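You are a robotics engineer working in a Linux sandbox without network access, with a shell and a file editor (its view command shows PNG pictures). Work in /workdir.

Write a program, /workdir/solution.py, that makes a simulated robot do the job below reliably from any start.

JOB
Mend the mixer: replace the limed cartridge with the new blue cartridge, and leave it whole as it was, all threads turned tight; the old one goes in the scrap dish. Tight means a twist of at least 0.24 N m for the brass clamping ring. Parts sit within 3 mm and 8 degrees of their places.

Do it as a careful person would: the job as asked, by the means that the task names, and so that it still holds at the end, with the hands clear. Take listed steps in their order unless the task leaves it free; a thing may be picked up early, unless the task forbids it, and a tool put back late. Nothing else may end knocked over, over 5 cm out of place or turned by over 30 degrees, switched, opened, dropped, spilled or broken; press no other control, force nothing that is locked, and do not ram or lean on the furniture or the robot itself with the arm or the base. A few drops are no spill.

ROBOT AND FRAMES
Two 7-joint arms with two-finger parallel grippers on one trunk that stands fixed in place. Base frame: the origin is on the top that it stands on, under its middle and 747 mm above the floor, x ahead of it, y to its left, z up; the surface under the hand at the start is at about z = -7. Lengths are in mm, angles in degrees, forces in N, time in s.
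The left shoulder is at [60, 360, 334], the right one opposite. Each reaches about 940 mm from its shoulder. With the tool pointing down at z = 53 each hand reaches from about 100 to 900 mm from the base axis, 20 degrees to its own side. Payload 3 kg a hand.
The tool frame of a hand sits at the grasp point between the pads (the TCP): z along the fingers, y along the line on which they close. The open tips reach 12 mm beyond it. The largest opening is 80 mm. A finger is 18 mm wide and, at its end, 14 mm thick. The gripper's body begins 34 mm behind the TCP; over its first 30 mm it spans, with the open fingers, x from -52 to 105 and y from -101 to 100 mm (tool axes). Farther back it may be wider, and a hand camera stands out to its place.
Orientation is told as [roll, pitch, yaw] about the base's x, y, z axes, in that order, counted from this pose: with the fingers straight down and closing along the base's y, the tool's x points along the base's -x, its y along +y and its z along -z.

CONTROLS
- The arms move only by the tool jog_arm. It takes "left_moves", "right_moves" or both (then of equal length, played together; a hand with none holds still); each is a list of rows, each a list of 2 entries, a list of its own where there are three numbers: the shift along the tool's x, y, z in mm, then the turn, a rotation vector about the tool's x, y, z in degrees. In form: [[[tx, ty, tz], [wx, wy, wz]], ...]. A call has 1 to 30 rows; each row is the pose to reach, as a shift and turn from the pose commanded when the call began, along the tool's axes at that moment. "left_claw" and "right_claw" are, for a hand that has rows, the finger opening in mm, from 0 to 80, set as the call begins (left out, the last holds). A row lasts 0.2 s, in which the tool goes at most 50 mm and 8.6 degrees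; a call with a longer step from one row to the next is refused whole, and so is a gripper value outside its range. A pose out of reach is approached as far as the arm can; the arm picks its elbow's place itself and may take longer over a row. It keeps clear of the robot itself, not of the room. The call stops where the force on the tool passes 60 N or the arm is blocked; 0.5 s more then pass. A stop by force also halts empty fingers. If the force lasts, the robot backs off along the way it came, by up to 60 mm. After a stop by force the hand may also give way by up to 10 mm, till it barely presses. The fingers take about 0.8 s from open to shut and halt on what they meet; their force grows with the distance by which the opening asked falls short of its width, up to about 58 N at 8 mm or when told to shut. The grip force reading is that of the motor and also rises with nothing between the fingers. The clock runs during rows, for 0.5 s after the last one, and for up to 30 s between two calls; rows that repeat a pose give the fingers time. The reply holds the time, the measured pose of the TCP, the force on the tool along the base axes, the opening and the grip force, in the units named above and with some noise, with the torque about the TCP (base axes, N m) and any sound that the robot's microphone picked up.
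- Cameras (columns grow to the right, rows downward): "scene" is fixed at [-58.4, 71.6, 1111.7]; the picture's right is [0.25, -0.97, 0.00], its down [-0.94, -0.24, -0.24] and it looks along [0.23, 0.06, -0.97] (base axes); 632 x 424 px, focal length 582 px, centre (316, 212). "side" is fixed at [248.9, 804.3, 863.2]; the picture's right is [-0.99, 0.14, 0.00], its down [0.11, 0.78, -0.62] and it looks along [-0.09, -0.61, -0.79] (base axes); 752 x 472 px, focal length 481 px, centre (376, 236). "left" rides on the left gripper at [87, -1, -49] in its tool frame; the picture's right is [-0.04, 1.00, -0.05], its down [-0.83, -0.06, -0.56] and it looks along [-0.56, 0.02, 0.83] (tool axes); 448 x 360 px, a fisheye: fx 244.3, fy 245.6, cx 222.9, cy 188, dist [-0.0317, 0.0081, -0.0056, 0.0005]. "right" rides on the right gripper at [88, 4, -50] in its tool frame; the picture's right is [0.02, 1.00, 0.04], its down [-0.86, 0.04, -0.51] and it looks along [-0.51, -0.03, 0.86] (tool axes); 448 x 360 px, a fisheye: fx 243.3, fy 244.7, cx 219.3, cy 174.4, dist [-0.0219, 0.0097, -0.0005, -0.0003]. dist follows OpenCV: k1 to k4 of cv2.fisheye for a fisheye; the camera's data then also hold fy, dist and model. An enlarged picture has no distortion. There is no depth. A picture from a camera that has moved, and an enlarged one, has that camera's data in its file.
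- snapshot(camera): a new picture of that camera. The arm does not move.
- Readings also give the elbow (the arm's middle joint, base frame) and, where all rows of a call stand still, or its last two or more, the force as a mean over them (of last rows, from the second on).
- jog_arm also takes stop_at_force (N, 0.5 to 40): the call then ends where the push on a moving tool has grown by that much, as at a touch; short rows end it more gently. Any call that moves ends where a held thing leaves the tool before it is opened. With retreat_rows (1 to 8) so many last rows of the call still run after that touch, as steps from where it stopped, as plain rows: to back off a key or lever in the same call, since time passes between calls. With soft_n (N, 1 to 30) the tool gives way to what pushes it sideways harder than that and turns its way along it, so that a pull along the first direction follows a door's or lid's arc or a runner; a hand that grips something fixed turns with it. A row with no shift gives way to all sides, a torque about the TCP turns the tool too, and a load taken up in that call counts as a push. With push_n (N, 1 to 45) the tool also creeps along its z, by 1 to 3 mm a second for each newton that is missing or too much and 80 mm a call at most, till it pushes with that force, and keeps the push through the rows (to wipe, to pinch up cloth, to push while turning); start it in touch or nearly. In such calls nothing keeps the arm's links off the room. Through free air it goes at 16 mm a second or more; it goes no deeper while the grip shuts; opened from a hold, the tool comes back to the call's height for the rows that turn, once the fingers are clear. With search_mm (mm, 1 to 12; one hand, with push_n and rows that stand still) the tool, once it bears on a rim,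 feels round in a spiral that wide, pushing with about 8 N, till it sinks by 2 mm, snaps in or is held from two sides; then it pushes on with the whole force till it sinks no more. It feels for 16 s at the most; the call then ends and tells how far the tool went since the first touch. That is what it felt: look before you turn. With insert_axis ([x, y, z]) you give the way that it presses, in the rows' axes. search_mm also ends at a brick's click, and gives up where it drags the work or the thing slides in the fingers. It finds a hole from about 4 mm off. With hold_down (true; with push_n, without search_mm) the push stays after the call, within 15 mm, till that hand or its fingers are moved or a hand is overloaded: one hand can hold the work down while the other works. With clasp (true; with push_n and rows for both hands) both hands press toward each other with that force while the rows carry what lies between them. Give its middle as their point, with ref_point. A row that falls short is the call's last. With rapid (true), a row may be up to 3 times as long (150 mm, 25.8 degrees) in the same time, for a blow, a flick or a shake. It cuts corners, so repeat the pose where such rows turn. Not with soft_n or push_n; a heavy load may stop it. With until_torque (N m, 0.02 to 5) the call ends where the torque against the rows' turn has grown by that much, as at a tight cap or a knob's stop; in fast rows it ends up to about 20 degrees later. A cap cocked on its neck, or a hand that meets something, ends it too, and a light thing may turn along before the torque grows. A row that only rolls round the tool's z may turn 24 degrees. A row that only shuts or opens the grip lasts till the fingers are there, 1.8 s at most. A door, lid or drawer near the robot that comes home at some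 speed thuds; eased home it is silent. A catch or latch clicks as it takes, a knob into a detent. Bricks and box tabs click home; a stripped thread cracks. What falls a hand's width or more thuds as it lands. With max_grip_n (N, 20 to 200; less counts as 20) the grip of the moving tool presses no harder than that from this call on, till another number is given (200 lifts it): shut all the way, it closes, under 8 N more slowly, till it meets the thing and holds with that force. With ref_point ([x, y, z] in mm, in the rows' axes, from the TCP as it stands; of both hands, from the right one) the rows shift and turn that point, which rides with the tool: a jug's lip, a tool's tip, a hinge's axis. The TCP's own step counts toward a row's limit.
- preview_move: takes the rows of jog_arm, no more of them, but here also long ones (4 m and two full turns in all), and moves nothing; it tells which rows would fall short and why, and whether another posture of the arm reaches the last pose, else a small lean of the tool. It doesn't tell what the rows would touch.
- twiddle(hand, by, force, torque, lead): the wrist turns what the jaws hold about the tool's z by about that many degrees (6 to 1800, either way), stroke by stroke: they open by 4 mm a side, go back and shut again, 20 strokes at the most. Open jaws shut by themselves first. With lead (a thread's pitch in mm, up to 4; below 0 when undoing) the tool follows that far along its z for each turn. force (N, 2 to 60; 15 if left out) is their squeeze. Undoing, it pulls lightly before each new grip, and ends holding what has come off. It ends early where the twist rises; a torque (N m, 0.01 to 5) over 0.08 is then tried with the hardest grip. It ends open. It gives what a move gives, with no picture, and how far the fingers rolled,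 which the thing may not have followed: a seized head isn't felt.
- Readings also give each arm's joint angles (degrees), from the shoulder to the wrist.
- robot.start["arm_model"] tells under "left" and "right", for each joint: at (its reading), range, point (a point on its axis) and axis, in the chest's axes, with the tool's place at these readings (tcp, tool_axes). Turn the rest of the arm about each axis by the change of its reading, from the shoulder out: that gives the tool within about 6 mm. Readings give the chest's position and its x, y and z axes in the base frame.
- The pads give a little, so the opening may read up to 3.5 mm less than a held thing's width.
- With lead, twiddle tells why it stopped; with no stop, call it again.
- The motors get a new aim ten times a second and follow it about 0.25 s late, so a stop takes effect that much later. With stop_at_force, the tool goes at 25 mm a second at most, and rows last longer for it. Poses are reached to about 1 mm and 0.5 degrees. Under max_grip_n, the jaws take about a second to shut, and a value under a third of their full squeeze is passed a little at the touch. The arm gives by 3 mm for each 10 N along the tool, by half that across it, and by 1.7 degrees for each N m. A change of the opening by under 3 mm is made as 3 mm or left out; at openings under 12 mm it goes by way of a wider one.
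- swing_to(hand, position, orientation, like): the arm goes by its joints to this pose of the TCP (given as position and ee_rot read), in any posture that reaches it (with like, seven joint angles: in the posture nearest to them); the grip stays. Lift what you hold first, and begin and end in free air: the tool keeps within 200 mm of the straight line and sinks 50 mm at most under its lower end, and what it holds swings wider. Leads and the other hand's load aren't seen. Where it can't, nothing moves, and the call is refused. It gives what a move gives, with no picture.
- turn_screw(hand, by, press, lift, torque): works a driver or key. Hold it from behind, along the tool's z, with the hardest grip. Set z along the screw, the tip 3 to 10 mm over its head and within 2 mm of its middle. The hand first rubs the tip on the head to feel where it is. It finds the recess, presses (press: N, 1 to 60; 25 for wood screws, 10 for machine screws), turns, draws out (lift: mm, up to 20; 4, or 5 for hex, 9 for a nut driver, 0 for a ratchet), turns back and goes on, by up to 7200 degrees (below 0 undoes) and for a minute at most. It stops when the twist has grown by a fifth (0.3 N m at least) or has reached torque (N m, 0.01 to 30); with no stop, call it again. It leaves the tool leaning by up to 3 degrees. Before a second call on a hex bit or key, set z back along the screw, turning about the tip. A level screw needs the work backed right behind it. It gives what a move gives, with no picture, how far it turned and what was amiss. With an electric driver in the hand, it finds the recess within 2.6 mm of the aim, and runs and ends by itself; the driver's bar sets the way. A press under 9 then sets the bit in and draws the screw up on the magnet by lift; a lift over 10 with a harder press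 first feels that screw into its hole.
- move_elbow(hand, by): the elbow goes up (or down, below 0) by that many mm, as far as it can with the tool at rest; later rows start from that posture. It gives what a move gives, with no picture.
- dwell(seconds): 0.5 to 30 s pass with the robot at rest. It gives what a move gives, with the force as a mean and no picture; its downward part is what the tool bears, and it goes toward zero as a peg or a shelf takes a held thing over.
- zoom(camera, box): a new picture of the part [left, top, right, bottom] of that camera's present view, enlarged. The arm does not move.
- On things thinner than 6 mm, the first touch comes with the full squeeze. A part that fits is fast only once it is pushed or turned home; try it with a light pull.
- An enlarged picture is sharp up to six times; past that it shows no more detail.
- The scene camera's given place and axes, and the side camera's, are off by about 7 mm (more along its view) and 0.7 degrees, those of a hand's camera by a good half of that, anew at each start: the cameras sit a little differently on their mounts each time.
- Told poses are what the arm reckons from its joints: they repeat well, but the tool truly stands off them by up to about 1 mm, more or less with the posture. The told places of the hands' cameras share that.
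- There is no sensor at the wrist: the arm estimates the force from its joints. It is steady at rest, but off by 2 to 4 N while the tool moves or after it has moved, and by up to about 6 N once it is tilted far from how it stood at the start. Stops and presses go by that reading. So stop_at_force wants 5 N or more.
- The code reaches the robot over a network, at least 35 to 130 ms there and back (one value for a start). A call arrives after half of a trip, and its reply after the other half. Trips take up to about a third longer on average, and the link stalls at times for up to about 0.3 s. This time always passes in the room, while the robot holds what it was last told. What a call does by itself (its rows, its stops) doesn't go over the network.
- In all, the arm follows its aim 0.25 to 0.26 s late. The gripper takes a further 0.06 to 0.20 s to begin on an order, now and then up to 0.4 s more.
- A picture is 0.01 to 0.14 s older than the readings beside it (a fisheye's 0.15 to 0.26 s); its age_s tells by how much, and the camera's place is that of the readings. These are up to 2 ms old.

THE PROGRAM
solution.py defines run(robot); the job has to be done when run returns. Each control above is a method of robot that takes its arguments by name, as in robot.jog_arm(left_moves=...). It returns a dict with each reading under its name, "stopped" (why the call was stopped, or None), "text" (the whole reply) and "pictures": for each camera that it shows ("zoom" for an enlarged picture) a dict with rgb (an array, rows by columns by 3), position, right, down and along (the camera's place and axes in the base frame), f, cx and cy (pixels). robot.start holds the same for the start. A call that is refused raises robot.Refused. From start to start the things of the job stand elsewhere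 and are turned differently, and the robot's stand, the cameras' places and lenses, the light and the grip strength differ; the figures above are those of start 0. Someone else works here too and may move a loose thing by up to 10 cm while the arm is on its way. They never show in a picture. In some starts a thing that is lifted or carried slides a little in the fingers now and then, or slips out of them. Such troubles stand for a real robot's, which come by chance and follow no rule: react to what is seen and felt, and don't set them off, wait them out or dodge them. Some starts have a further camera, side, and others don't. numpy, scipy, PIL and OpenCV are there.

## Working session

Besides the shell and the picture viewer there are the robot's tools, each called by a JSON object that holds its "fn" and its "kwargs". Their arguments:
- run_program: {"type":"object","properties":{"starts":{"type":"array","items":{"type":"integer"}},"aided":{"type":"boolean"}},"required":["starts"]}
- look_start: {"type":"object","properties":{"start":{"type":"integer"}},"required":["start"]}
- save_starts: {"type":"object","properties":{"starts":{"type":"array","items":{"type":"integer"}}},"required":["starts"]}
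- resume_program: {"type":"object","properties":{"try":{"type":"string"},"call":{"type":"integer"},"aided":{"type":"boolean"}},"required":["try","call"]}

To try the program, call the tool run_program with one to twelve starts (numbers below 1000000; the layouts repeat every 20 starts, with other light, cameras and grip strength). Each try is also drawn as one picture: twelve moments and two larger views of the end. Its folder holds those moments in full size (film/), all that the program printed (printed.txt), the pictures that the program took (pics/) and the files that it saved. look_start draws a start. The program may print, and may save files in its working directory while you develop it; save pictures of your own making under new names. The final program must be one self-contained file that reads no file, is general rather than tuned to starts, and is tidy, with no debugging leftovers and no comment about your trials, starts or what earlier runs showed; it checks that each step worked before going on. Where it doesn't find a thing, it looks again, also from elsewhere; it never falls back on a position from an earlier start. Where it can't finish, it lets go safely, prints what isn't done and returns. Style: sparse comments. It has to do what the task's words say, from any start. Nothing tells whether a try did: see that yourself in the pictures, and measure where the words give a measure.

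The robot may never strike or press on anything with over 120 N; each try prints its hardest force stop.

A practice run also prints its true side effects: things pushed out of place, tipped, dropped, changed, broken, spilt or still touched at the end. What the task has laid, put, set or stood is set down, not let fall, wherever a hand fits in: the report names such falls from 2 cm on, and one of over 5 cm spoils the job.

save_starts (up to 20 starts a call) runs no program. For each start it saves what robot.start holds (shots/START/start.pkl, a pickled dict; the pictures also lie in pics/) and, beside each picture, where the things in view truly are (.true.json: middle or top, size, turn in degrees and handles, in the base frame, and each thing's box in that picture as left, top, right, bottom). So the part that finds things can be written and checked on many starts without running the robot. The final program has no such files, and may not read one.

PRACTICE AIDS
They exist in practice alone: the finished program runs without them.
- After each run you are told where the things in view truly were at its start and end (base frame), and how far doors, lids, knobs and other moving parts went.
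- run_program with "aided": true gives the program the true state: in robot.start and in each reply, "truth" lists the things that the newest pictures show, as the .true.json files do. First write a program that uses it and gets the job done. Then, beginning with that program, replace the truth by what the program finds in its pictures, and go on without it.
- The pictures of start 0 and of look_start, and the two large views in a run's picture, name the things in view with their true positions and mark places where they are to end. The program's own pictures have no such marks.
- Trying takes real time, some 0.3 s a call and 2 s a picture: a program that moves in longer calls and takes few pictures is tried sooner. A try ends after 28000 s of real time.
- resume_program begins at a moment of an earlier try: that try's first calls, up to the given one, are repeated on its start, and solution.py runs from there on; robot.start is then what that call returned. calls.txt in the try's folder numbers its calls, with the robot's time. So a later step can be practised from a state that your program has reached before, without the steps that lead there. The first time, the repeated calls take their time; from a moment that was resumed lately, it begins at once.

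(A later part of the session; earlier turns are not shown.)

```bash
cd /workdir && sed -n 420,860p solution.py
```

```text
            yield circle(r, h)
        for k, (r, h) in enumerate(self.profile[1:-1]):
            if length(self.rims - (r, h)).min() > 1:
                yield circle(r, h, slopes[k:k + 2])
        for a, b, (up, out) in zip(self.profile, self.profile[1:], slopes):
            cos = (out * a[0] - up * (eye_h - a[1])) / (out * eye_r + 1e-9)
            if abs(cos) < 1:
                r, h = spaced(a, b).T
                for sin in np.sqrt(1 - cos ** 2) * np.array([1, -1]):
                    yield np.column_stack([r * cos, r * sin, h]), np.tile([out * cos, out * sin, up], (len(r), 1))

    def outline(self, foot, axes, eye):
        """Points on the edges that are seen from eye, and the direction across the edge at each."""
        eye = (eye - foot) @ axes
        to_eye = turn(-heading(eye) * UP)
        edges = [(p @ to_eye, n @ to_eye) for p, n in self.turned_edges(length(eye[:2]), eye[2])]
        for line in self.lines:
            points = spaced(line[:3], line[3:6])
            normal = unit(np.cross(line[3:6] - line[:3], eye - line[:3]))
            normal *= np.copysign(1, normal[:2] @ points.mean(0)[:2])
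            edges.append((points + line[6] * normal, np.tile(normal, (len(points), 1))))
        points, normals = map(np.vstack, zip(*edges))
        rays = points[:, None] + unit(eye - points)[:, None] * np.geomspace(1, 110, 30)[:, None]
        r, h = length(rays[..., :2]), rays[..., 2]
        wall, bore = (np.interp(h, side[:, 1], side[:, 0], left=0, right=0) for side in (self.profile, self.bore))
        seen = ((r > wall - 0.25) | (r < bore + 0.25)).all(1)
        return foot + points[seen] @ axes.T, normals[seen] @ axes.T


def spaced(a, b):
    count = int(np.ceil(length(b - a) / 2.5))
    return a + (np.arange(count)[:, None] + 0.5) / count * (b - a)


def rectangle(x0, x1, y0, y1, z, rounding=0.0):
    corners = [(x0, y0, z), (x1, y0, z), (x1, y1, z), (x0, y1, z)]
    return [(*a, *b, rounding) for a, b in zip(corners, corners[1:] + corners)]


LEVER = Shape([(20.1, 0), (20.1, 23.6), (19.3, 25.3), (18.3, 26.3), (17, 26.6)], [(4.8, 0), (4.8, 18)],
              [(4.8, 0), (20.1, 0), (20.1, 18.6)],
              rectangle(22, 83.5, -5.4, 5.4, 24.1, 3)[:3]
              + rectangle(-4.2, 4.2, 1, 6.25, 26.8) + rectangle(-4.2, 4.2, -6.25, -1, 26.8))
SHROUD = Shape([(25.3, 0), (25.3, 12), (24.8, 16.3), (22.6, 20), (19, 23), (15, 24.2), (11.2, 24.5)],
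               [(22.2, 0), (22.2, 20.4), (11.2, 20.5), (11.2, 24.5)],
               [(22.2, 0), (25.3, 0), (11.2, 20.5), (11.2, 24.5)])
RING = Shape([(21.4, 0), (21.4, 13.3)], [(17.8, 0), (17.8, 9.6), (9.8, 9.7), (9.8, 13.3)],
             [(17.8, 0), (21.4, 0), (21.3, 13.3), (9.8, 9.7), (9.8, 13.3)])
CARTRIDGE = Shape([(12.9, 0), (12.9, 37.2), (9.1, 37.3), (9.1, 47), (4.6, 47.1), (4.6, 75.3), (3.7, 76.5)], [(0, 0)],
                  [(12.9, 1), (12.9, 6.2), (12.9, 37.2), (9.1, 47), (4.6, 47.2), (3.7, 76.5)])


def edge_maps(view, point, slack):
    """For eight directions, how clear an edge lies across that direction within slack mm of each pixel."""
    scale = view.pixels_per_mm(point)
    image = np.sqrt(view.smoothed(point, 0.3))
    gain = max(0.3 * scale, 0.8) / 8
    gx, gy = (cv2.Sobel(image, cv2.CV_32F, *order) * gain for order in ((1, 0), (0, 1)))
    slope = np.array([length(gx * np.cos(a) + gy * np.sin(a)) for a in np.arange(8) * np.pi / 8], np.float32)
    edge = np.maximum(slope - 1.5 * np.roll(slope, 4, 0), 0)
    edge /= edge + 0.2
    size = max(1, round(slack * scale))
    disc = cv2.getStructuringElement(cv2.MORPH_ELLIPSE, (size | 1, size | 1))
    near = np.array([cv2.GaussianBlur(cv2.dilate(e, disc), (0, 0), size / 3) for e in edge])
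    return near - 0.5 * np.array([cv2.blur(e, (6 * size + 9, 6 * size + 9)) for e in near])


def match(view, maps, shape, feet, axes):
    """How well the picture's edges bear out the shape at each of some feet that lie near each other."""
    middle = feet.mean(0)
    points, normals = shape.outline(middle, axes, view.eye)
    along = view.project(points + 0.1 * np.cross(normals, unit(points - view.eye))) - view.project(points)
    bins = np.round(np.arctan2(along[:, 0], -along[:, 1]) * 8 / np.pi).astype(int) % 8
    uv = view.project(points + (feet - middle)[:, None])
    seen = view.inside(uv)
    u, v = np.moveaxis(np.round(uv * seen[..., None]).astype(int), -1, 0)
    return (maps[bins, v, u] * seen).sum(1) / max(len(points), 1)


def nearest_edges(view, image, points, normals, span):
    """For each point of an outline, how far along its normal the picture has an edge, and how clear that is."""
    ticks = np.linspace(-1.5 * span, 1.5 * span, 41)
    lines = points[:, None] + normals[:, None] * ticks[:, None]
    gap = normals[:, None] * max(0.35, 1.2 / view.pixels_per_mm(points[0]))
    aside = 0.6 * np.cross(normals, unit(points - view.eye))[:, None]
    step = length(sum(sign * view.sample(lines + k * aside + sign * gap, image)[0]
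                      for k in (-1, 0, 1) for sign in (1, -1))) / 3
    peak = np.pad((step[:, 1:-1] > step[:, 2:]) & (step[:, 1:-1] >= step[:, :-2]), ((0, 0), (1, 1)))
    clear = peak * step ** 2 / (step ** 2 + 0.3 ** 2 + 0.15 * step.max(1, keepdims=True) ** 2)
    best = (clear * np.exp(-0.5 * (ticks / span) ** 2)).argmax(1)
    return ticks[best], clear[np.arange(len(best)), best]


def refine(views, shape, foot, axes, shifts, tilts, floor=-np.inf):
    """Pulls the outline onto the pictures' edges; shifts and tilts are the likely errors of the pose, as vectors."""
    shifts, tilts = np.reshape(shifts, (-1, 3)), np.radians(np.reshape(tilts, (-1, 3)))
    images = [np.sqrt(view.smoothed(foot, 0.2)) for view in views]
    x = np.zeros(len(shifts) + len(tilts))
    for span in np.geomspace(3.0, 1.0, 6):
        middle, found = foot + axes[:, 2] * shape.height / 2, []
        for view, image in zip(views, images):
            points, normals = shape.outline(foot, axes, view.eye)
            seen = view.inside(view.project(points)) & ~view.behind_hand(points) & (points[:, 2] > floor)
            points, normals = points[seen], normals[seen]
            if len(points) >= 12:
                rates = np.hstack([normals @ shifts.T, np.cross(points - middle, normals) @ tilts.T])
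                found.append((rates, *nearest_edges(view, image, points, normals, span)))
        if not found:
            return Fit(foot, axes, 0.0)
        jacobian, offset, weight = map(np.concatenate, zip(*found))
        change = np.zeros(len(x))
        for _ in range(4):
            trust = 6.0 * weight / (1 + ((offset - jacobian @ change) / (0.35 * span)) ** 2) ** 2
            change = np.linalg.solve(jacobian.T * trust @ jacobian + np.eye(len(x)), jacobian.T @ (trust * offset) - x)
        x += change
        axes = turn(np.degrees(change[len(shifts):] @ tilts)) @ axes
        foot = middle + change[:len(shifts)] @ shifts - axes[:, 2] * shape.height / 2
    return Fit(foot, axes, float(np.mean(weight * np.exp(-0.5 * ((offset - jacobian @ change) / 0.3) ** 2))))


def best_places(views, maps, shape, candidates, count):
    """The likeliest poses among candidates, each a set of feet with axes."""
    poses = []
    for feet, axes in candidates:
        if len(feet):
            scores = sum(match(view, edges, shape, feet, axes) for view, edges in zip(views, maps))
            poses.append((scores.max(), feet[scores.argmax()], axes))
    return [pose[1:] for pose in sorted(poses, key=lambda pose: -pose[0])[:count]]


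def find_shape(views, shape, place, level, floor, possible):
    """The best fit of a shape near a place; standing on the table is tried first."""
    spins = [turn(angle * UP) for angle in range(0, 360, 6 if len(shape.lines) else 360)]
    maps = [edge_maps(view, place, 4) for view in views]
    standing = Fit(place, np.eye(3), 0.0)
    if place[2] < level + 70:
        feet = grid(at_height(place, level), 30, 3).reshape(-1, 3)
        (foot, axes), = best_places(views, maps, shape, [(feet, spin) for spin in spins], 1)
        freedom = np.diag([5, 5, 0.5]), 5 * UP
        standing = refine(views, shape, foot, axes, *freedom)
        flipped = refine(views, shape, standing.foot + shape.height * UP, axes * [1, -1, -1], *freedom)
        if standing.support > max(0.45, flipped.support):
            return standing
    middles = np.vstack([grid(at_height(place, z), 28 + shape.height / 5, 4).reshape(-1, 3)
                         for z in np.arange(max(level + 6, place[2] - 32), place[2] + 20 + shape.height / 3, 4)])
    candidates, fits = [], []
    for tilt in range(0, 181, 18):
        for bearing in np.linspace(0, 360, 1 + int(23 * np.sin(np.radians(tilt))), endpoint=False):
            axes = turn(tilt * toward(bearing))
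            feet = middles - axes[:, 2] * shape.height / 2
            gap = feet[:, 2] + shape.lowest(axes) - level
            candidates.append((feet[(gap > -3) & ((gap < 28) | (place[2] > level + 70))], axes))
    for foot, axes in best_places(views, maps, shape.plain(), candidates, 10):
        foot, axes, _ = refine(views, shape.plain(), foot, axes, 5 * np.eye(3), 10 * np.eye(3), floor)
        (foot, axes), = best_places(views, maps, shape, [(foot[None], axes @ spin) for spin in spins], 1)
        fits.append(refine(views, shape, foot, axes, 5 * np.eye(3), 10 * np.eye(3), floor))
    fits = [fit if possible(shape.surface(*fit[:2])) else fit._replace(support=0.0) for fit in (standing, *fits)]
    foot, axes, support = max(fits, key=lambda fit: fit.support + 0.06 * (fit is standing))
    # The views disagree by a millimetre or so, so each one judges the fit by itself.
    supports = [refine([view], shape, foot, axes, view.axes.T[:2], (), floor).support for view in views]
    return Fit(foot, axes, np.mean(supports) if support else 0.0)


def find_held(view, shape, foot, axes):
    """The fit of a part between the fingers, and how far its outline is from where it should be."""
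    p, R = view.tool
    shifts, tilts = R.T * [[1.0], [0.5], [1.0]], R.T * [[0.3], [2.0], [2.0]]
    slides = np.array(list(product(range(-10, 11, 2), [0], range(-10, 25, 2)))) @ R.T
    tips = [turn(angle * R[:, 1]) for angle in range(-24, 25, 4)]
    candidates = [(p + tip @ (foot - p) + slides, tip @ axes) for tip in tips]
    best = refine([view], shape, foot, axes, shifts, tilts)
    for guess in best_places([view], [edge_maps(view, p, 2)], shape, candidates, 3):
        fit = refine([view], shape, *guess, shifts, tilts)
        if fit.support > best.support + 0.07:
            best = fit
    points, normals = shape.plain().outline(foot, axes, view.eye)
    moved = ((best.foot + (points - foot) @ axes @ best.axes.T - points) * normals).sum(1)
    slide = np.sqrt(np.mean(moved ** 2)) if best.support > 0.33 else 0.0
    return best, slide


def table_grid(height, step):
    """Points over all of the table that the hands can reach."""
    points = grid((0, 0, height), 810, step)
    return points[np.abs(points[:, 0, 1]) < 660][:, points[0, :, 0] > -150]


def tints(view, points, blur):
    """Red and blue against green, as logarithms, and which of the points are in sight."""
    rgb, seen = view.sample(points, view.smoothed(points.mean((0, 1)), blur))
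    logs = np.log(rgb + 5.0)
    return logs[..., ::2] - logs[..., 1:2], seen & ~view.behind_hand(points)


def wood_tint(view, level):
    tint, seen = tints(view, grid((320, -30, level), 230, 6), 2)
    return np.median(tint[seen], 0)


def find_blue(views, level):
    """Strengths and places of small blue spots on the table, the strongest first."""
    points = table_grid(level + 25, 3)
    votes, counts = 0.0, 0.5
    for view in views:
        tint, seen = tints(view, points, 2)
        blue = np.maximum(tint[..., 1] - tint[..., 0], 0).astype(np.float32)
        spot = cv2.morphologyEx(cv2.blur(blue, (7, 7)), cv2.MORPH_TOPHAT, np.ones((17, 17)))
        votes, counts = votes + cv2.blur(spot, (3, 3)) * seen, counts + seen
    return peaks(votes / counts, points, level)


def is_blue(views, point):
    return np.median([warmth(view.sample(grid(point, 4, 2))[0]) for view in views]) < -0.12


def find_changes(before, after, level, known):
    """Strengths and places of what has appeared away from the known places, other than the dish."""
    points = table_grid(level + 14, 3)
    changes = []
    for pair in zip(before, after):
        old, new = (view.sample(points, np.log(view.smoothed(points.mean((0, 1)), 1) + 15))[0] for view in pair)
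        change = length(new - old - cv2.blur(new - old, (41, 41)))
        oddness = length(new - cv2.medianBlur((40 * new).astype(np.uint8), 35) / 40)
        tint, seen = tints(pair[1], points, 2)
        red = (tint - wood_tint(pair[1], level) > [0.2, 0]).all(-1)
        changes.append(cv2.blur(np.minimum(change, oddness) * seen * ~red, (9, 9)))
    votes = np.median(changes, 0) + 0.3 * np.max(changes, 0)
    for place in known:
        votes[length((points - place)[..., :2]) < 34] = 0
    return peaks(votes, points, level)


def peaks(votes, points, level):
    spots = []
    while len(spots) < 8 and votes.max() > 0.1:
        place = at_height(points[np.unravel_index(votes.argmax(), votes.shape)], level)
        spots.append((votes.max(), place))
        votes = votes * (length((points - place)[..., :2]) > 45)
    return spots


def find_dish(view, level):
    """Corners of the red dish's rim, or None."""
    points = table_grid(level + 18, 3)
    tint, seen = tints(view, points, 2)
    redness = seen * (tint[..., 0] - wood_tint(view, level)[0])
    for least in (0.3, 0.2, 0.45):
        red = cv2.morphologyEx((redness > least).astype(np.uint8), cv2.MORPH_OPEN, np.ones((3, 3)))
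        for contour in cv2.findContours(red, cv2.RETR_EXTERNAL, cv2.CHAIN_APPROX_SIMPLE)[0]:
            box = cv2.minAreaRect(contour)
            short, long = 3 * np.sort(box[1])
            if 82 < short < 120 and 110 < long < 155 and 9 * cv2.contourArea(contour) > 0.75 * short * long:
                return points[0, 0] + 3 * cv2.boxPoints(box) @ np.eye(2, 3)
    return None


def find_lug(views, foot, axes, scale):
    """Angle of a cartridge's white lug about its axis, from axes' x, and how clearly it shows."""
    angles = np.radians(np.arange(360.0))[:, None]
    radial = np.cos(angles) * axes[:, 0] + np.sin(angles) * axes[:, 1]
    aside = np.cross(axes[:, 2], radial)
    total, weights = 0.0, 0.05
    for view in views:
        white = np.log(view.smoothed(foot, 0.3).min(-1) + 20)

        def patch(out, across):
            spots = [foot + scale * (r * radial + a * aside + h * axes[:, 2])
                     for r in out for a in across for h in (31, 33, 35)]
            return view.sample(np.stack(spots, 1), white)[0].mean(1)

        contrast = patch((14, 15.3), (-1.8, -0.9, 0, 0.9, 1.8)) - patch((13.5,), (-4.5, -3.5, 3.5, 4.5))
        facing = np.maximum(radial @ unit(view.eye - foot), 0) ** 2
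        total, weights = total + facing * contrast, weights + facing
    score = total / weights
    near = wrap(np.arange(360.0) - score.argmax())
    crest = np.maximum(score - 0.6 * score.max(), 0) * (np.abs(near) < 15) + 1e-9
    return score.argmax() + crest @ near / crest.sum(), score.max()


class Bench:
    """Where the table top is bare."""
    CELL = 5.0

    def __init__(self, views, level):
        self.points = table_grid(level, self.CELL)
        bare = 0
        for view in views:
            tint, seen = tints(view, self.points, 3)
            wood = wood_tint(view, level)
            depth = np.clip(tint @ wood / (wood @ wood + 1e-9), 1, 1.6)
            bare = bare + (seen & (length(tint - depth[..., None] * wood) < 0.125))
        taken = cv2.morphologyEx((bare < 2).astype(np.uint8), cv2.MORPH_OPEN, np.ones((3, 3)))
        self.taken = cv2.morphologyEx(taken, cv2.MORPH_CLOSE, np.ones((5, 5))) > 0

    def distance_to(self, cells):
        return self.CELL * cv2.distanceTransform((~cells).astype(np.uint8), cv2.DIST_L2, 5)

    def distance_from(self, place):
        return length((self.points - place)[..., :2])

    def forget(self, place, radius):
        self.taken &= self.distance_from(place) > radius

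    def occupy(self, place, radius):
        self.taken |= self.distance_from(place) < radius

    def tall(self):
        """Wide things ahead of the robot, such as the leaflet."""
        wide = cv2.morphologyEx(self.taken.astype(np.uint8), cv2.MORPH_OPEN, np.ones((13, 13)))
        return self.taken & (cv2.dilate(wide, np.ones((9, 9))) > 0) & (self.points[..., 0] > 230)

    def bare_share(self, place):
        return 1 - self.taken[self.distance_from(place) < 45].mean()

    def walls(self):
        """Points round the table's outline ahead of the robot; a wall may stand anywhere beyond it."""
        outline = cv2.convexHull(self.points[~self.taken][:, :2].astype(np.float32))[:, 0]
        edge = np.vstack([spaced(outline[k - 1], outline[k]) for k in range(len(outline))])[::10]
        return [(x, y, z) for x, y in edge[edge[:, 0] > 150] for z in range(50, 750, 50)]

    def obstacles(self):
        """Points along the borders of what is not bare table."""
        low, high = (self.points[::3, ::3][(cells & (self.distance_to(~cells) < depth))[::3, ::3]]
                     for cells, depth in ((self.taken, 50), (self.tall(), 20)))
        return np.vstack([self.walls(), low + 20 * UP] + [high + z * UP for z in range(50, 300, 60)])


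@dataclass(eq=False)
class Part:
    """A part of the mixer. Its axes: x to the handle or lug, z from the foot up."""
    name: str
    shape: Shape
    seat: np.ndarray
    grip: float
    width: float
    foot: np.ndarray
    axes: np.ndarray
    fitted: bool = True
    lost: bool = False

    @property
    def middle(self):
        return self.foot + self.axes[:, 2] * self.shape.height / 2

    @property
    def tilt(self):
        return length(swing(UP, self.axes[:, 2]))

    @property
    def fallen(self):
        return self.tilt > 45

    @property
    def inverted(self):
        return self.tilt > 135

    @property
    def slender(self):
        return self.shape.height > 2 * self.shape.radius

    def surface(self):
        return self.shape.surface(self.foot, self.axes)


# The tool's pose in a part's frame, and the part's width there.
Hold = namedtuple('Hold', 'p R width')


def upright(front):
    return turn(front * UP)


def tool_pose(hold, foot, axes):
    return foot + axes @ hold.p, axes @ hold.R


def tip_height(p, R, opening):
    return p[2] + TIPS * R[2, 2] - 9 * abs(R[2, 0]) - (opening / 2 + 15) * abs(R[2, 1])


def hand_height(p, R):
    return p[2] + (HAND_CORNERS @ R[2]).min()


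def among(pose, poses):
    return any(length(pose[0] - p) < 25 and np.trace(pose[1].T @ R) > 2.93 for p, R in poses)


def box_distance(points, low, high):
    return length(np.maximum(0, np.maximum(np.array(low) - points, points - high))).min()


def column(foot, radius, height):
    return [foot + radius * toward(a) + z * UP for a in range(0, 360, 30) for z in np.arange(height, 0, -25)]


class Scene:
    """What is known of the mixer, its parts and the table."""
    # Heights over the table in the whole mixer, at scale 1.
    CAP, STEM_TOP, NECK_TOP = 168.0, 159.5, 118.5
    LUG_DEPTH = 7.0
    PLATE = np.array([45.0, 66.0, 22.0])

    def __init__(self, cap, front, scale, arms):
        self.front, self.scale = front, scale
        self.level = cap[2] - self.CAP * scale
        self.base = at_height(cap, self.level)
        self.bench = self.rim = None

        def part(name, shape, seat, grip, width):
            seat = self.over_base(seat)
            return Part(name, shape.scaled(scale), seat, grip, width * scale, seat, upright(front))

        deepest = self.STEM_TOP * scale - PALM + 2
        self.lever = part('lever', LEVER, 141, TIPS + 4.5, 40.2)
        self.shroud = part('shroud', SHROUD, 109, max(deepest - 109 * scale, TIPS + 4.5), 49.5)
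        self.ring = part('ring', RING, 111, max(deepest - 111 * scale, TIPS + 4.5), 42.2)
        self.old = part('limed cartridge', CARTRIDGE, 83, 46 * scale + TIPS + 3, 9.1)
        self.new = part('blue cartridge', CARTRIDGE, 83, 46 * scale + TIPS + 3, 9.1)
        self.new.fitted = False
        self.parts = [self.lever, self.shroud, self.ring, self.old, self.new]
        spout = [column(self.base + scale * out * toward(front), 11, 105 * scale) for out in range(35, 120, 20)]
        plate = self.base + scale * np.array(list(product(*(np.linspace(-half, half, 13) for half in self.PLATE[:2]),
                                                          self.PLATE[2:]))) @ upright(front).T
        self.fixtures = np.vstack([*spout, plate, column(self.base, 25 * scale, 110 * scale)])
        self.own_body = np.vstack([column(np.zeros(3), 30, 600), column(np.zeros(3), 62, 115),
                                   *(column(arm.shoulder, 70, 400) for arm in arms)])

    def over_base(self, height):
        return self.base + height * self.scale * UP

    @property
    def dish(self):
        return at_height(self.rim.mean(0), self.level)

    def loose(self, but):
        return [part for part in self.parts if part is not but and not part.fitted]

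    def possible(self, points):
        """Whether the points keep out of the mixer's body and its plate."""
        local = (points - self.base) @ upright(self.front) / self.scale
```

```bash
cd /workdir && sed -n 860,1280p solution.py
```

```text
        local = (points - self.base) @ upright(self.front) / self.scale
        r, z = length(local[:, :2]), local[:, 2]
        return not np.any((np.abs(local) < self.PLATE - 5).all(1) | (r < 21) & (z < np.where(r < 16, 78, 108)))

    def ground(self, part):
        return max(self.level, part.foot[2] + part.shape.lowest(part.axes))

    def in_dish(self, part):
        outline = self.rim[:, :2].astype(np.float32)
        within = all(cv2.pointPolygonTest(outline, tuple(point[:2]), True) > -3 for point in part.surface())
        return within and self.ground(part) < self.level + 8

    def on_mixer(self, place):
        return length((place - self.base)[:2]) < 28 and place[2] > self.level + 70

    def obstacles(self, but=None):
        parts = [part.surface() for part in self.parts if part is not but]
        rim = np.vstack([spaced(self.rim[k - 1], self.rim[k])[::3] for k in range(4)])
        dish = rim + 3 * UP, rim + 6 * unit(self.dish - rim) + 5 * UP
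        return np.vstack([self.fixtures, self.bench.obstacles(), *dish, *parts])

    def clearance(self, arm, p, R, opening, obstacles):
        """The least distance from hand and wrist to the obstacle points; the fingers need half of it."""
        local = (obstacles - p) @ R
        local[:, 1] = np.abs(local[:, 1])
        pads = local - [0, opening / 2, 0]
        fingers = min(box_distance(pads, (-9, -opening, -10), (9, 15, TIPS)),
                      box_distance(pads, (-11, 10, -PALM), (11, 26, -12)))
        wrist = p - WRIST * R[:, 2] + 88 * unit(np.cross(np.cross(R[:, 2], (arm.shoulder - p) * [1, 1, 0]), R[:, 2]))
        forearm = wrist + 85 * toward(heading(wrist - arm.shoulder) + 90)
        return min(cdist([wrist, forearm], obstacles).min() - 55, wrist[2] - self.level - 70, 2 * fingers,
                   *(box_distance(local, *box) - 2 for box in HAND_BOXES))

    def strain(self, arm, p, R, opening, obstacles):
        """How unfit a pose of the hand is: near to things, to the table, to the wrist's limits or to those of reach."""
        if self.on_mixer(p):
            obstacles = obstacles[length((obstacles - self.base)[:, :2]) > 135]
        headroom = hand_height(p, R) - self.level
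        if headroom < 3 or tip_height(p, R, opening) < self.level - 3:
            return np.inf
        room = self.clearance(arm, p, R, opening, obstacles)
        if room < 2:
            return np.inf
        reach = length((p - WRIST * R[:, 2] - arm.shoulder)[:2])
        own_room = self.clearance(arm, p, R, opening, self.own_body)
        return (max(0, 25 - room) ** 2 / 4 + 2 * max(0, 12 - headroom) + 1.5 * max(0, 20 - own_room)
                + max(0, abs(arm.polar(p, R)[3]) - 110) + max(0, 300 - reach, reach - 700, 6 * (reach - 800)) / 2)

    def free_spots(self, part, arms, count):
        """Places on the bare table with room for the hands, the nearest to the mixer first."""
        bench = self.bench
        lacks = [50 - bench.distance_to(bench.taken), 170 - bench.distance_to(bench.tall()), 250 - bench.points[..., 0]]
        lacks += [abs(bench.distance_from(arm.shoulder) - 500) - 160 for arm in arms]
        things = [(self.base, 165), (self.dish, 135)]
        things += [(other.foot, 135 if other.slender else 110) for other in self.parts if other is not part]
        if part is self.lever:
            things += [(place - 70 * toward(self.front), gap - 25) for place, gap in things]
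        else:
            things.append((self.lever.foot + 70 * self.lever.axes[:, 0], 90))
        lacks += [gap - bench.distance_from(place) for place, gap in things]
        cost = bench.distance_from(self.base) + 8 * np.maximum(lacks, 0).sum(0)
        obstacles, spots = self.obstacles(part), []
        for spot in bench.points.reshape(-1, 3)[np.argsort(cost, axis=None)[:6000:4]]:
            if len(spots) < count and all(length(spot - other) > 120 for other in spots):
                poses = [(spot + part.grip * UP, down(self.front + yaw)) for yaw in (0, 180)]
                if all(any(self.strain(arm, *pose, 75, obstacles) < 30 for pose in poses) for arm in arms):
                    spots.append(spot)
        if not spots:
            raise Trouble('there is no free place on the table')
        return spots


class Eyes:
    """Moves the hand about and finds things with its camera."""

    def __init__(self, robot):
        self.robot = robot
        self.right, self.left = Arm(robot, 'right'), Arm(robot, 'left')
        self.arm = self.right
        self.scene = self.first_views = self.sidestep = None
        self.sidesteps = cycle(np.array([(0, 0, 0), (50, 20, -25), (40, -70, 50)], float))
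        self.held = self.hold = None
        self.failed_grips = []

    @staticmethod
    def park(arm):
        arm.go(np.array([400.0, 450.0 * arm.side, 590.0]), down(0), over=460)

    def change_to(self, arm):
        idle, self.arm = self.arm, arm
        if idle is not arm:
            self.park(idle)

    def travel(self, p, R, claw=None, within=3.0):
        """Moves the hand, high enough to pass over everything on the way."""
        arm, scene, obstacles = self.arm, self.scene, self.scene.obstacles(self.held)

        def blocked(q, Q):
            if self.held:
                local = (obstacles - q) @ Q @ self.hold.R.T + self.hold.p
                r, height = self.held.shape.radius, self.held.shape.height
                if box_distance(local, (-r, -r, 0), (4.5 * r if self.held is scene.lever else r, r, height)) < 12:
                    return True
            room = scene.clearance(arm, q, Q, max(claw or 0, arm.width), obstacles)
            return room < 15 or length(obstacles - q).min() < 35

        over, step = max(p[2], arm.p[2]), 25.0 if self.held else 40.0
        while any(blocked(*pose) for pose in arm.route(p, R, over, 15) if pose[0][2] > over - 1):
            if over > 380:
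                hub = np.array([360.0, 40.0 * arm.side, 400.0])
                arm.go(hub, down(arm.mid_yaw(hub)), over, claw, step)
                break
            over += 15
        arm.go(p, R, over, claw, step, within)

    def overviews(self):
        """Wide pictures of the table from three places."""
        for place, yaw in (((240, -120, 430), 20), ((400, -40, 420), 10), ((300, 170, 420), 55)):
            with suppress(OutOfReach):
                self.arm.go(place + self.sidestep, down(yaw, 22), over=400, claw=None if self.held else 80)
            yield self.arm.snapshot()

    def scene_view(self):
        return View(self.robot.snapshot(camera='scene')['pictures']['scene'])

    def survey(self):
        """Finds the mixer, the dish, the blue cartridge and the bare table; a second try looks from elsewhere."""
        self.sidestep = next(self.sidesteps)
        for arm in (self.left, self.right):
            self.park(arm)
        middle, fixed = np.array([270.0, 60.0, 155.0]), self.scene_view()
        found = [find_marks(View(enlarge(self.robot, 'scene', fixed, middle, 500)), middle, 260)]
        views = []
        for view in self.overviews():
            views.append(view)
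            if max(score for score, *_ in found) < 0.85:
                below = at_height(view.eye, middle[2])
                found.append(find_marks(self.arm.look(below, 400), below, 220))
        score, cap, _ = max(found, key=lambda f: f[0])
        if score < 0.7:
            raise Trouble('the mixer is not in sight')
        scene = Scene(*self.measure_mixer(cap), (self.right, self.left))
        self.first_views = [view.mounted(self.arm.mount) for view in views]
        scene.bench = Bench(views + [fixed], scene.level)
        dishes = [dish for view in views + [fixed] if (dish := find_dish(view, scene.level)) is not None]
        blues = [blue for _, blue in find_blue(views, scene.level)
                 if length(blue - scene.base) > 45 and scene.bench.bare_share(blue)]
        if not dishes or not blues:
            raise Trouble('the scrap dish or the blue cartridge is not in sight')
        scene.rim, scene.new.foot = dishes[0], blues[0]
        for place, radius in ((scene.base, 115), (scene.dish, 88), (scene.new.foot, 40)):
            scene.bench.forget(place, radius)
        self.scene = scene

    def measure_mixer(self, cap):
        """Finds the cap, the handle's heading, the mixer's size and the camera's true mount from the cap's marks."""
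        arm, sightings, scale = self.arm, [], 1.0
        stances = [(15, 0, 0, (0, 0, 130)), (-100, 15, 0, (10, 30, 90)), (-100, 0, 0, (0, 0, 50)),
                   (-45, 0, 15, (0, -30, 60)), (15, 0, -15, (-15, 25, 50)), (80, 15, 0, (0, 0, 45)),
                   (80, 0, 0, (20, 40, 70)), (0, 0, 0, (0, 0, 45))]
        for wrist, pitch, roll, offset in stances:
            R = down(arm.mid_yaw(cap) + wrist, pitch, roll)
            if not arm.reaches((cap - R @ offset, R), over=None):
                continue
            arm.go(cap - R @ offset, R)
            half = 45 if len(sightings) < 2 else 15
            view = arm.look(cap, 2 * half + 30)
            score, place, front = find_marks(view, cap, half, scale)
            if score > 0.72:
                sightings.append((view, view.project(fit_marks(view, place, front, scale))))
                arm.mount, cap, front, scale, errors = solve_mount(arm.told_mount, sightings, place, front)
        if len(sightings) < 5 or errors.max() > 1.0:
            arm.mount = arm.told_mount
            raise Trouble("the mixer's place cannot be measured")
        arm.go(cap + (TIPS + 8) * UP, down(arm.mid_yaw(cap)), claw=0)
        if not arm.touches(cap + (TIPS - 8) * UP, arm.aim[1], 6, 1.0):
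            raise Trouble("the mixer's cap cannot be felt")
        felt = at_height(cap, arm.p[2] - TIPS)
        arm.shift(40 * UP)
        arm.mount, cap, front, scale, errors = solve_mount(arm.told_mount, sightings, felt, front, 0.2)
        return cap, front, scale

    def look_round(self, point, count, but):
        """Pictures of a point from several sides."""
        arm, obstacles = self.arm, self.scene.obstacles(but)
        arm.relax()
        options = []
        for bearing, (slope, distance) in product(range(0, 360, 30), ((0.62, 240), (0.62, 410), (1.1, 400))):
            sight = unit(slope * toward(bearing) + UP)
            screened = length(np.cross(obstacles - point, sight))[(obstacles - point) @ sight > 10].min(initial=99)
            for askew, pitch in ((0, 0), (0, 20), (40, 10), (-40, 10), (180, 45)) if slope < 1 else ((0, 0), (180, 45)):
                R = down(bearing + 180 + askew, pitch)
                p = point + distance * sight - R @ arm.mount[0]
                cost = (self.scene.strain(arm, p, R, 80, obstacles) + 2 * max(0, 35 - screened)
                        + (abs(askew) + pitch) / 8 + distance / 2)
                options.append((cost + abs(arm.polar(p, R)[3] - arm.polar(*arm.aim)[3]) / 30, bearing, p, R))
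        views, bearings, apart = [], [], 360 / count
        for tries in range(1, 50):
            options.sort(key=lambda o: o[0] + sum(max(0, apart - abs(wrap(o[1] - b))) for b in bearings) / 1.5)
            cost, bearing, p, R = options.pop(0)
            if tries % 7 == 0:
                arm.relax()
            if cost < np.inf and arm.reaches((p, R), over=p[2]):
                with suppress(OutOfReach):
                    self.travel(p, R, 80)
                    views.append(arm.look(point, 130))
                    bearings.append(bearing)
            if len(views) == count:
                break
        return views

    def likely_places(self, part):
        """Where the part was last known; then where the table has changed, and on and round the mixer."""
        scene = self.scene
        if not part.lost:
            yield part.middle
        views = list(self.overviews())
        known = [other.middle for other in scene.loose(but=part)]
        known += list(scene.bench.points[::4, ::4][scene.bench.tall()[::4, ::4]])
        if part is not scene.lever:
            known += [scene.lever.middle + out * scene.lever.axes[:, 0] for out in (40, 75)]
        spots = find_changes(self.first_views, views, scene.level, known)
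        if part is scene.new:
            spots += [(10 * vote, place) for vote, place in find_blue(views, scene.level)[:2]]
        guesses = [(vote * scene.bench.bare_share(place) / (1 + (length(place - part.middle) / 500) ** 2),
                    place + 22 * UP) for vote, place in spots if length(place - scene.base) > 25]
        guesses += [(0.35, scene.over_base(135))]
        guesses += [(0.2, scene.over_base(30) + 45 * toward(scene.front + side)) for side in range(30, 360, 60)]
        yield from (place for vote, place in sorted(guesses, key=lambda guess: -guess[0]) if vote > 0.04)

    def locate(self, part):
        """Finds a loose part, however it lies; False if its lug does not show clearly."""
        scene = self.scene
        for place in self.likely_places(part):
            views = self.look_round(place, 4 if part is scene.new else 3, part)
            if len(views) < 2:
                continue
            floor = scene.over_base(scene.NECK_TOP)[2] if scene.on_mixer(place) and part.slender else -np.inf
            foot, axes, support = find_shape(views, part.shape, place, scene.level, floor, scene.possible)
            middle = foot + axes[:, 2] * part.shape.height / 2
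            twin = any(length(middle - other.middle) < 12 for other in scene.loose(but=part))
            mistaken = part.slender and is_blue(views, foot + 21 * axes[:, 2]) != (part is scene.new)
            expected = length(middle - part.middle) < 12 and not part.lost
            if support > (0.34 if expected else 0.4) and not twin and (scene.on_mixer(middle) or not mistaken):
                break
        else:
            raise Trouble(f'the {part.name} is not to be found')
        if part is scene.new and axes[2, 2] > 0.9 and not part.lost:
            scene.bench.forget(middle, 45)
        if part is not scene.lever:
            axes = turn(swing(UP, axes[:, 2])) @ upright(heading(part.axes[:, 0] if axes[2, 2] > 0.9 else axes[:, 2]))
        lug, contrast = find_lug(views, foot, axes, scene.scale) if part is scene.new and axes[2, 2] > 0.9 else (0, 1)
        part.foot, part.axes, part.lost = foot, axes @ upright(lug), False
        return contrast > 0.28

    def locate_dish(self):
        scene = self.scene
        for view in chain([self.arm.snapshot()], self.overviews()):
            dish = find_dish(view, scene.level)
            if dish is not None:
                scene.rim = dish
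                return
        raise Trouble('the scrap dish is not to be found')


class Hands(Eyes):
    """Takes, carries and sets down the parts."""
    ROOM = 14

    def grips(self, part, square):
        """Cost, point between the pads, tool axes and width of the ways to grip a part, in its own frame."""
        def across(cost, height, width, spins, leans, back=0):
            for spin, lean in product(spins, {sign * lean for lean in leans for sign in (1, -1)}):
                R = down(spin + 180, lean)
                point = (height + min(abs(lean), 30) / 10) * UP - back * R[:, 2]
                yield cost + abs(wrap(spin)) / 40, Hold(point, R, width)

        scale, lever = self.scene.scale, part is self.scene.lever
        leans = (0,) if square else (0, 25, 40, 60)
        spins = (0, 180) if 25 < part.tilt < 135 else range(15, 360, 30)
        if lever and not part.inverted:
            spins = (90, 270) if part.fallen else (0, 180) if square else (0, 30, 150, 180, 210, 330)
        if not part.fallen:
            yield from across(0, part.grip, part.width, spins, leans)
            if part.slender:
                yield from across(18, part.grip + 9, part.width, spins, leans)
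        elif part.slender:
            yield from across(0, part.grip, part.width, spins, range(24, 103, 6), 2)
            yield from across(30, 16, 2 * part.shape.radius, spins, range(66, 181, 6))
            for lean, side in product((*range(-36, 37, 9), 50, -50), (UP, -UP)):
                R = np.column_stack([np.cross(side, toward(lean)), side, toward(lean)])
                yield 50, Hold(23.5 * scale * UP - (TIPS + 4.8 * scale) * R[:, 2], R, 47 * scale)
        else:
            leans = range(120, 181, 20) if part.inverted else range(66, 130, 6)
            yield from across(0, 2, part.width, spins, leans, 4)
        if lever and not square:
            for out, roll, spin, lean in product((50, 74), range(0, 360, 90), (0, 180), (-25, 0, 25, 45)):
                point, width = np.array([out, 0, 24]) * scale, (6 if roll % 180 else 16) * scale
                yield 40 + out / 4, Hold(point, turn(roll * toward(0)) @ down(spin, lean), width)

    def can_pass_on(self, part, hold):
        """Whether the hold leaves the top of the part free for the other hand."""
        return not part.slender and hold.R[2, 2] > 0.7 and (part is not self.scene.lever or abs(hold.R[0, 1]) > 0.9)

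    def holds(self, part, square):
        """The grips with their costs, raised where the hand would meet the ground."""
        ground = self.scene.ground(part)
        for cost, hold in self.grips(part, square):
            p, R = tool_pose(hold, part.foot, part.axes)
            rise = max(0, ground + 1.5 - tip_height(p, R, hold.width + self.ROOM),
                       self.scene.level + 4 - hand_height(p, R))
            if rise < 9:
                cost += 100 * (part.inverted and not self.can_pass_on(part, hold))
                yield cost + length(swing(-UP, R[:, 2])) / 3 + rise, hold._replace(p=hold.p + rise * part.axes[2])

    def plan(self, part, goals, square=False, worst=np.inf):
        """A hold on the part that the hand can take both here and at one of the goal poses, or None."""
        arm, scene, obstacles = self.arm, self.scene, self.scene.obstacles(part)
        options, too_far = [], []
        for cost, hold in self.holds(part, square):
            here = tool_pose(hold, part.foot, part.axes)
            cost += scene.strain(arm, *here, hold.width + self.ROOM, obstacles)
            cost += 250 * sum(length(here[0] - p) < 15 and abs(here[1][:, 1] @ R[:, 1]) > 0.8
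                              for p, R in self.failed_grips)
            if cost < worst:
                options += [(cost + self.awkwardness(hold, goal, obstacles), hold, here, tool_pose(hold, *goal))
                            for goal in goals]

        def in_reach(*stops):
            if arm.reaches(*((p - 10 * UP, R) for p, R in stops)):
                return True
            too_far.append(stops[-1])
            return False

        arm.relax()
        for cost, hold, here, there in sorted(options, key=lambda option: option[0]):
            if cost >= worst or among(here, too_far) or among(there, too_far):
                continue
            if in_reach(here) and in_reach(here, there):
                return hold
        return None

    def awkwardness(self, hold, goal, obstacles):
        tilt = length(swing(UP, goal[1][:, 2]))
        return 2 * tilt + self.scene.strain(self.arm, *tool_pose(hold, *goal), hold.width + 20, obstacles)

    def easiest(self, goals):
        """Of some poses for the held part, the one that suits the hand best."""
        arm, obstacles = self.arm, self.scene.obstacles(self.held)

        def cost(foot, axes):
            roll = abs(arm.polar(*tool_pose(self.hold, foot, axes))[3] - arm.polar(*arm.aim)[3])
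            return self.awkwardness(self.hold, (foot + 3 * UP, axes), obstacles) + roll / 30

        ranked = sorted(((cost(*goal), goal) for goal in goals), key=lambda option: option[0])
        for _ in range(2):
            for price, goal in ranked:
                if price < np.inf and arm.reaches(tool_pose(self.hold, *goal)):
                    return goal
            arm.relax()
        raise Trouble(f'the {self.held.name} cannot be brought to its place')

    def close(self, part, width, squeeze=70):
        arm = self.arm
        arm.wait(2, 0, max_grip_n=squeeze)
        if not arm.grips(width):
            raise Trouble(f'the fingers have missed the {part.name}')
        part.foot = part.foot + (arm.p - arm.aim[0]) @ arm.R[:, 1] * arm.R[:, 1]
        self.note_hold(part)

    def note_hold(self, part):
        arm = self.arm
        self.held, self.hold = part, Hold(part.axes.T @ (arm.p - part.foot), part.axes.T @ arm.R, arm.width)

    def open(self, room=20):
        arm, width = self.arm, self.arm.width
        for _ in range(3):
            arm.wait(1, width + room)
            if arm.width > min(width + room / 2, 75):
                self.held = None
                return
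        raise Trouble('the fingers do not open')

    def take(self, part, hold):
        arm = self.arm
        p, R = tool_pose(hold, part.foot, part.axes)
        back = unit(UP - R[2, 1] * R[:, 1])
        self.travel(p + 55 * back, R, hold.width + self.ROOM)
        if arm is self.right and not self.scene.on_mixer(part.middle):
            fit = refine([arm.look(part.middle, 100)], part.shape, part.foot, part.axes, np.diag([2, 2, 0.3]), UP)
            if fit.support < 0.3 or length(fit.foot - part.foot) > 2.5:
                raise Trouble(f'the {part.name} has moved')
        self.failed_grips.append((p, R))
        if arm.touches(p + 4 * back, R, 12, 5):
            raise Trouble(f'something is in the way of the {part.name}')
        arm.go(p, R, within=0.8)
        self.close(part, hold.width)
        self.failed_grips.clear()

    def held_pose(self):
        axes = self.arm.R @ self.hold.R.T
        return self.arm.p - axes @ self.hold.p, axes

    def feel_hold(self):
        if abs(self.arm.width - self.hold.width) > 3 or 'left the tool' in str(self.arm.stopped):
            raise Trouble(f'the {self.held.name} has slipped from the fingers')

    def check_hold(self):
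        """Looks whether the part has slid in the fingers, and allows for it; returns by how much."""
        arm, part = self.arm, self.held
        self.feel_hold()
        part.foot, part.axes = self.held_pose()
        if arm is self.left:
            return 0.0
        (foot, axes, _), slide = find_held(arm.look(part.middle, 90), part.shape, part.foot, part.axes)
        if slide > 1.15:
            part.foot, part.axes = foot, axes
            self.note_hold(part)
        return slide

    def carry(self, foot, axes, within=3.0):
```

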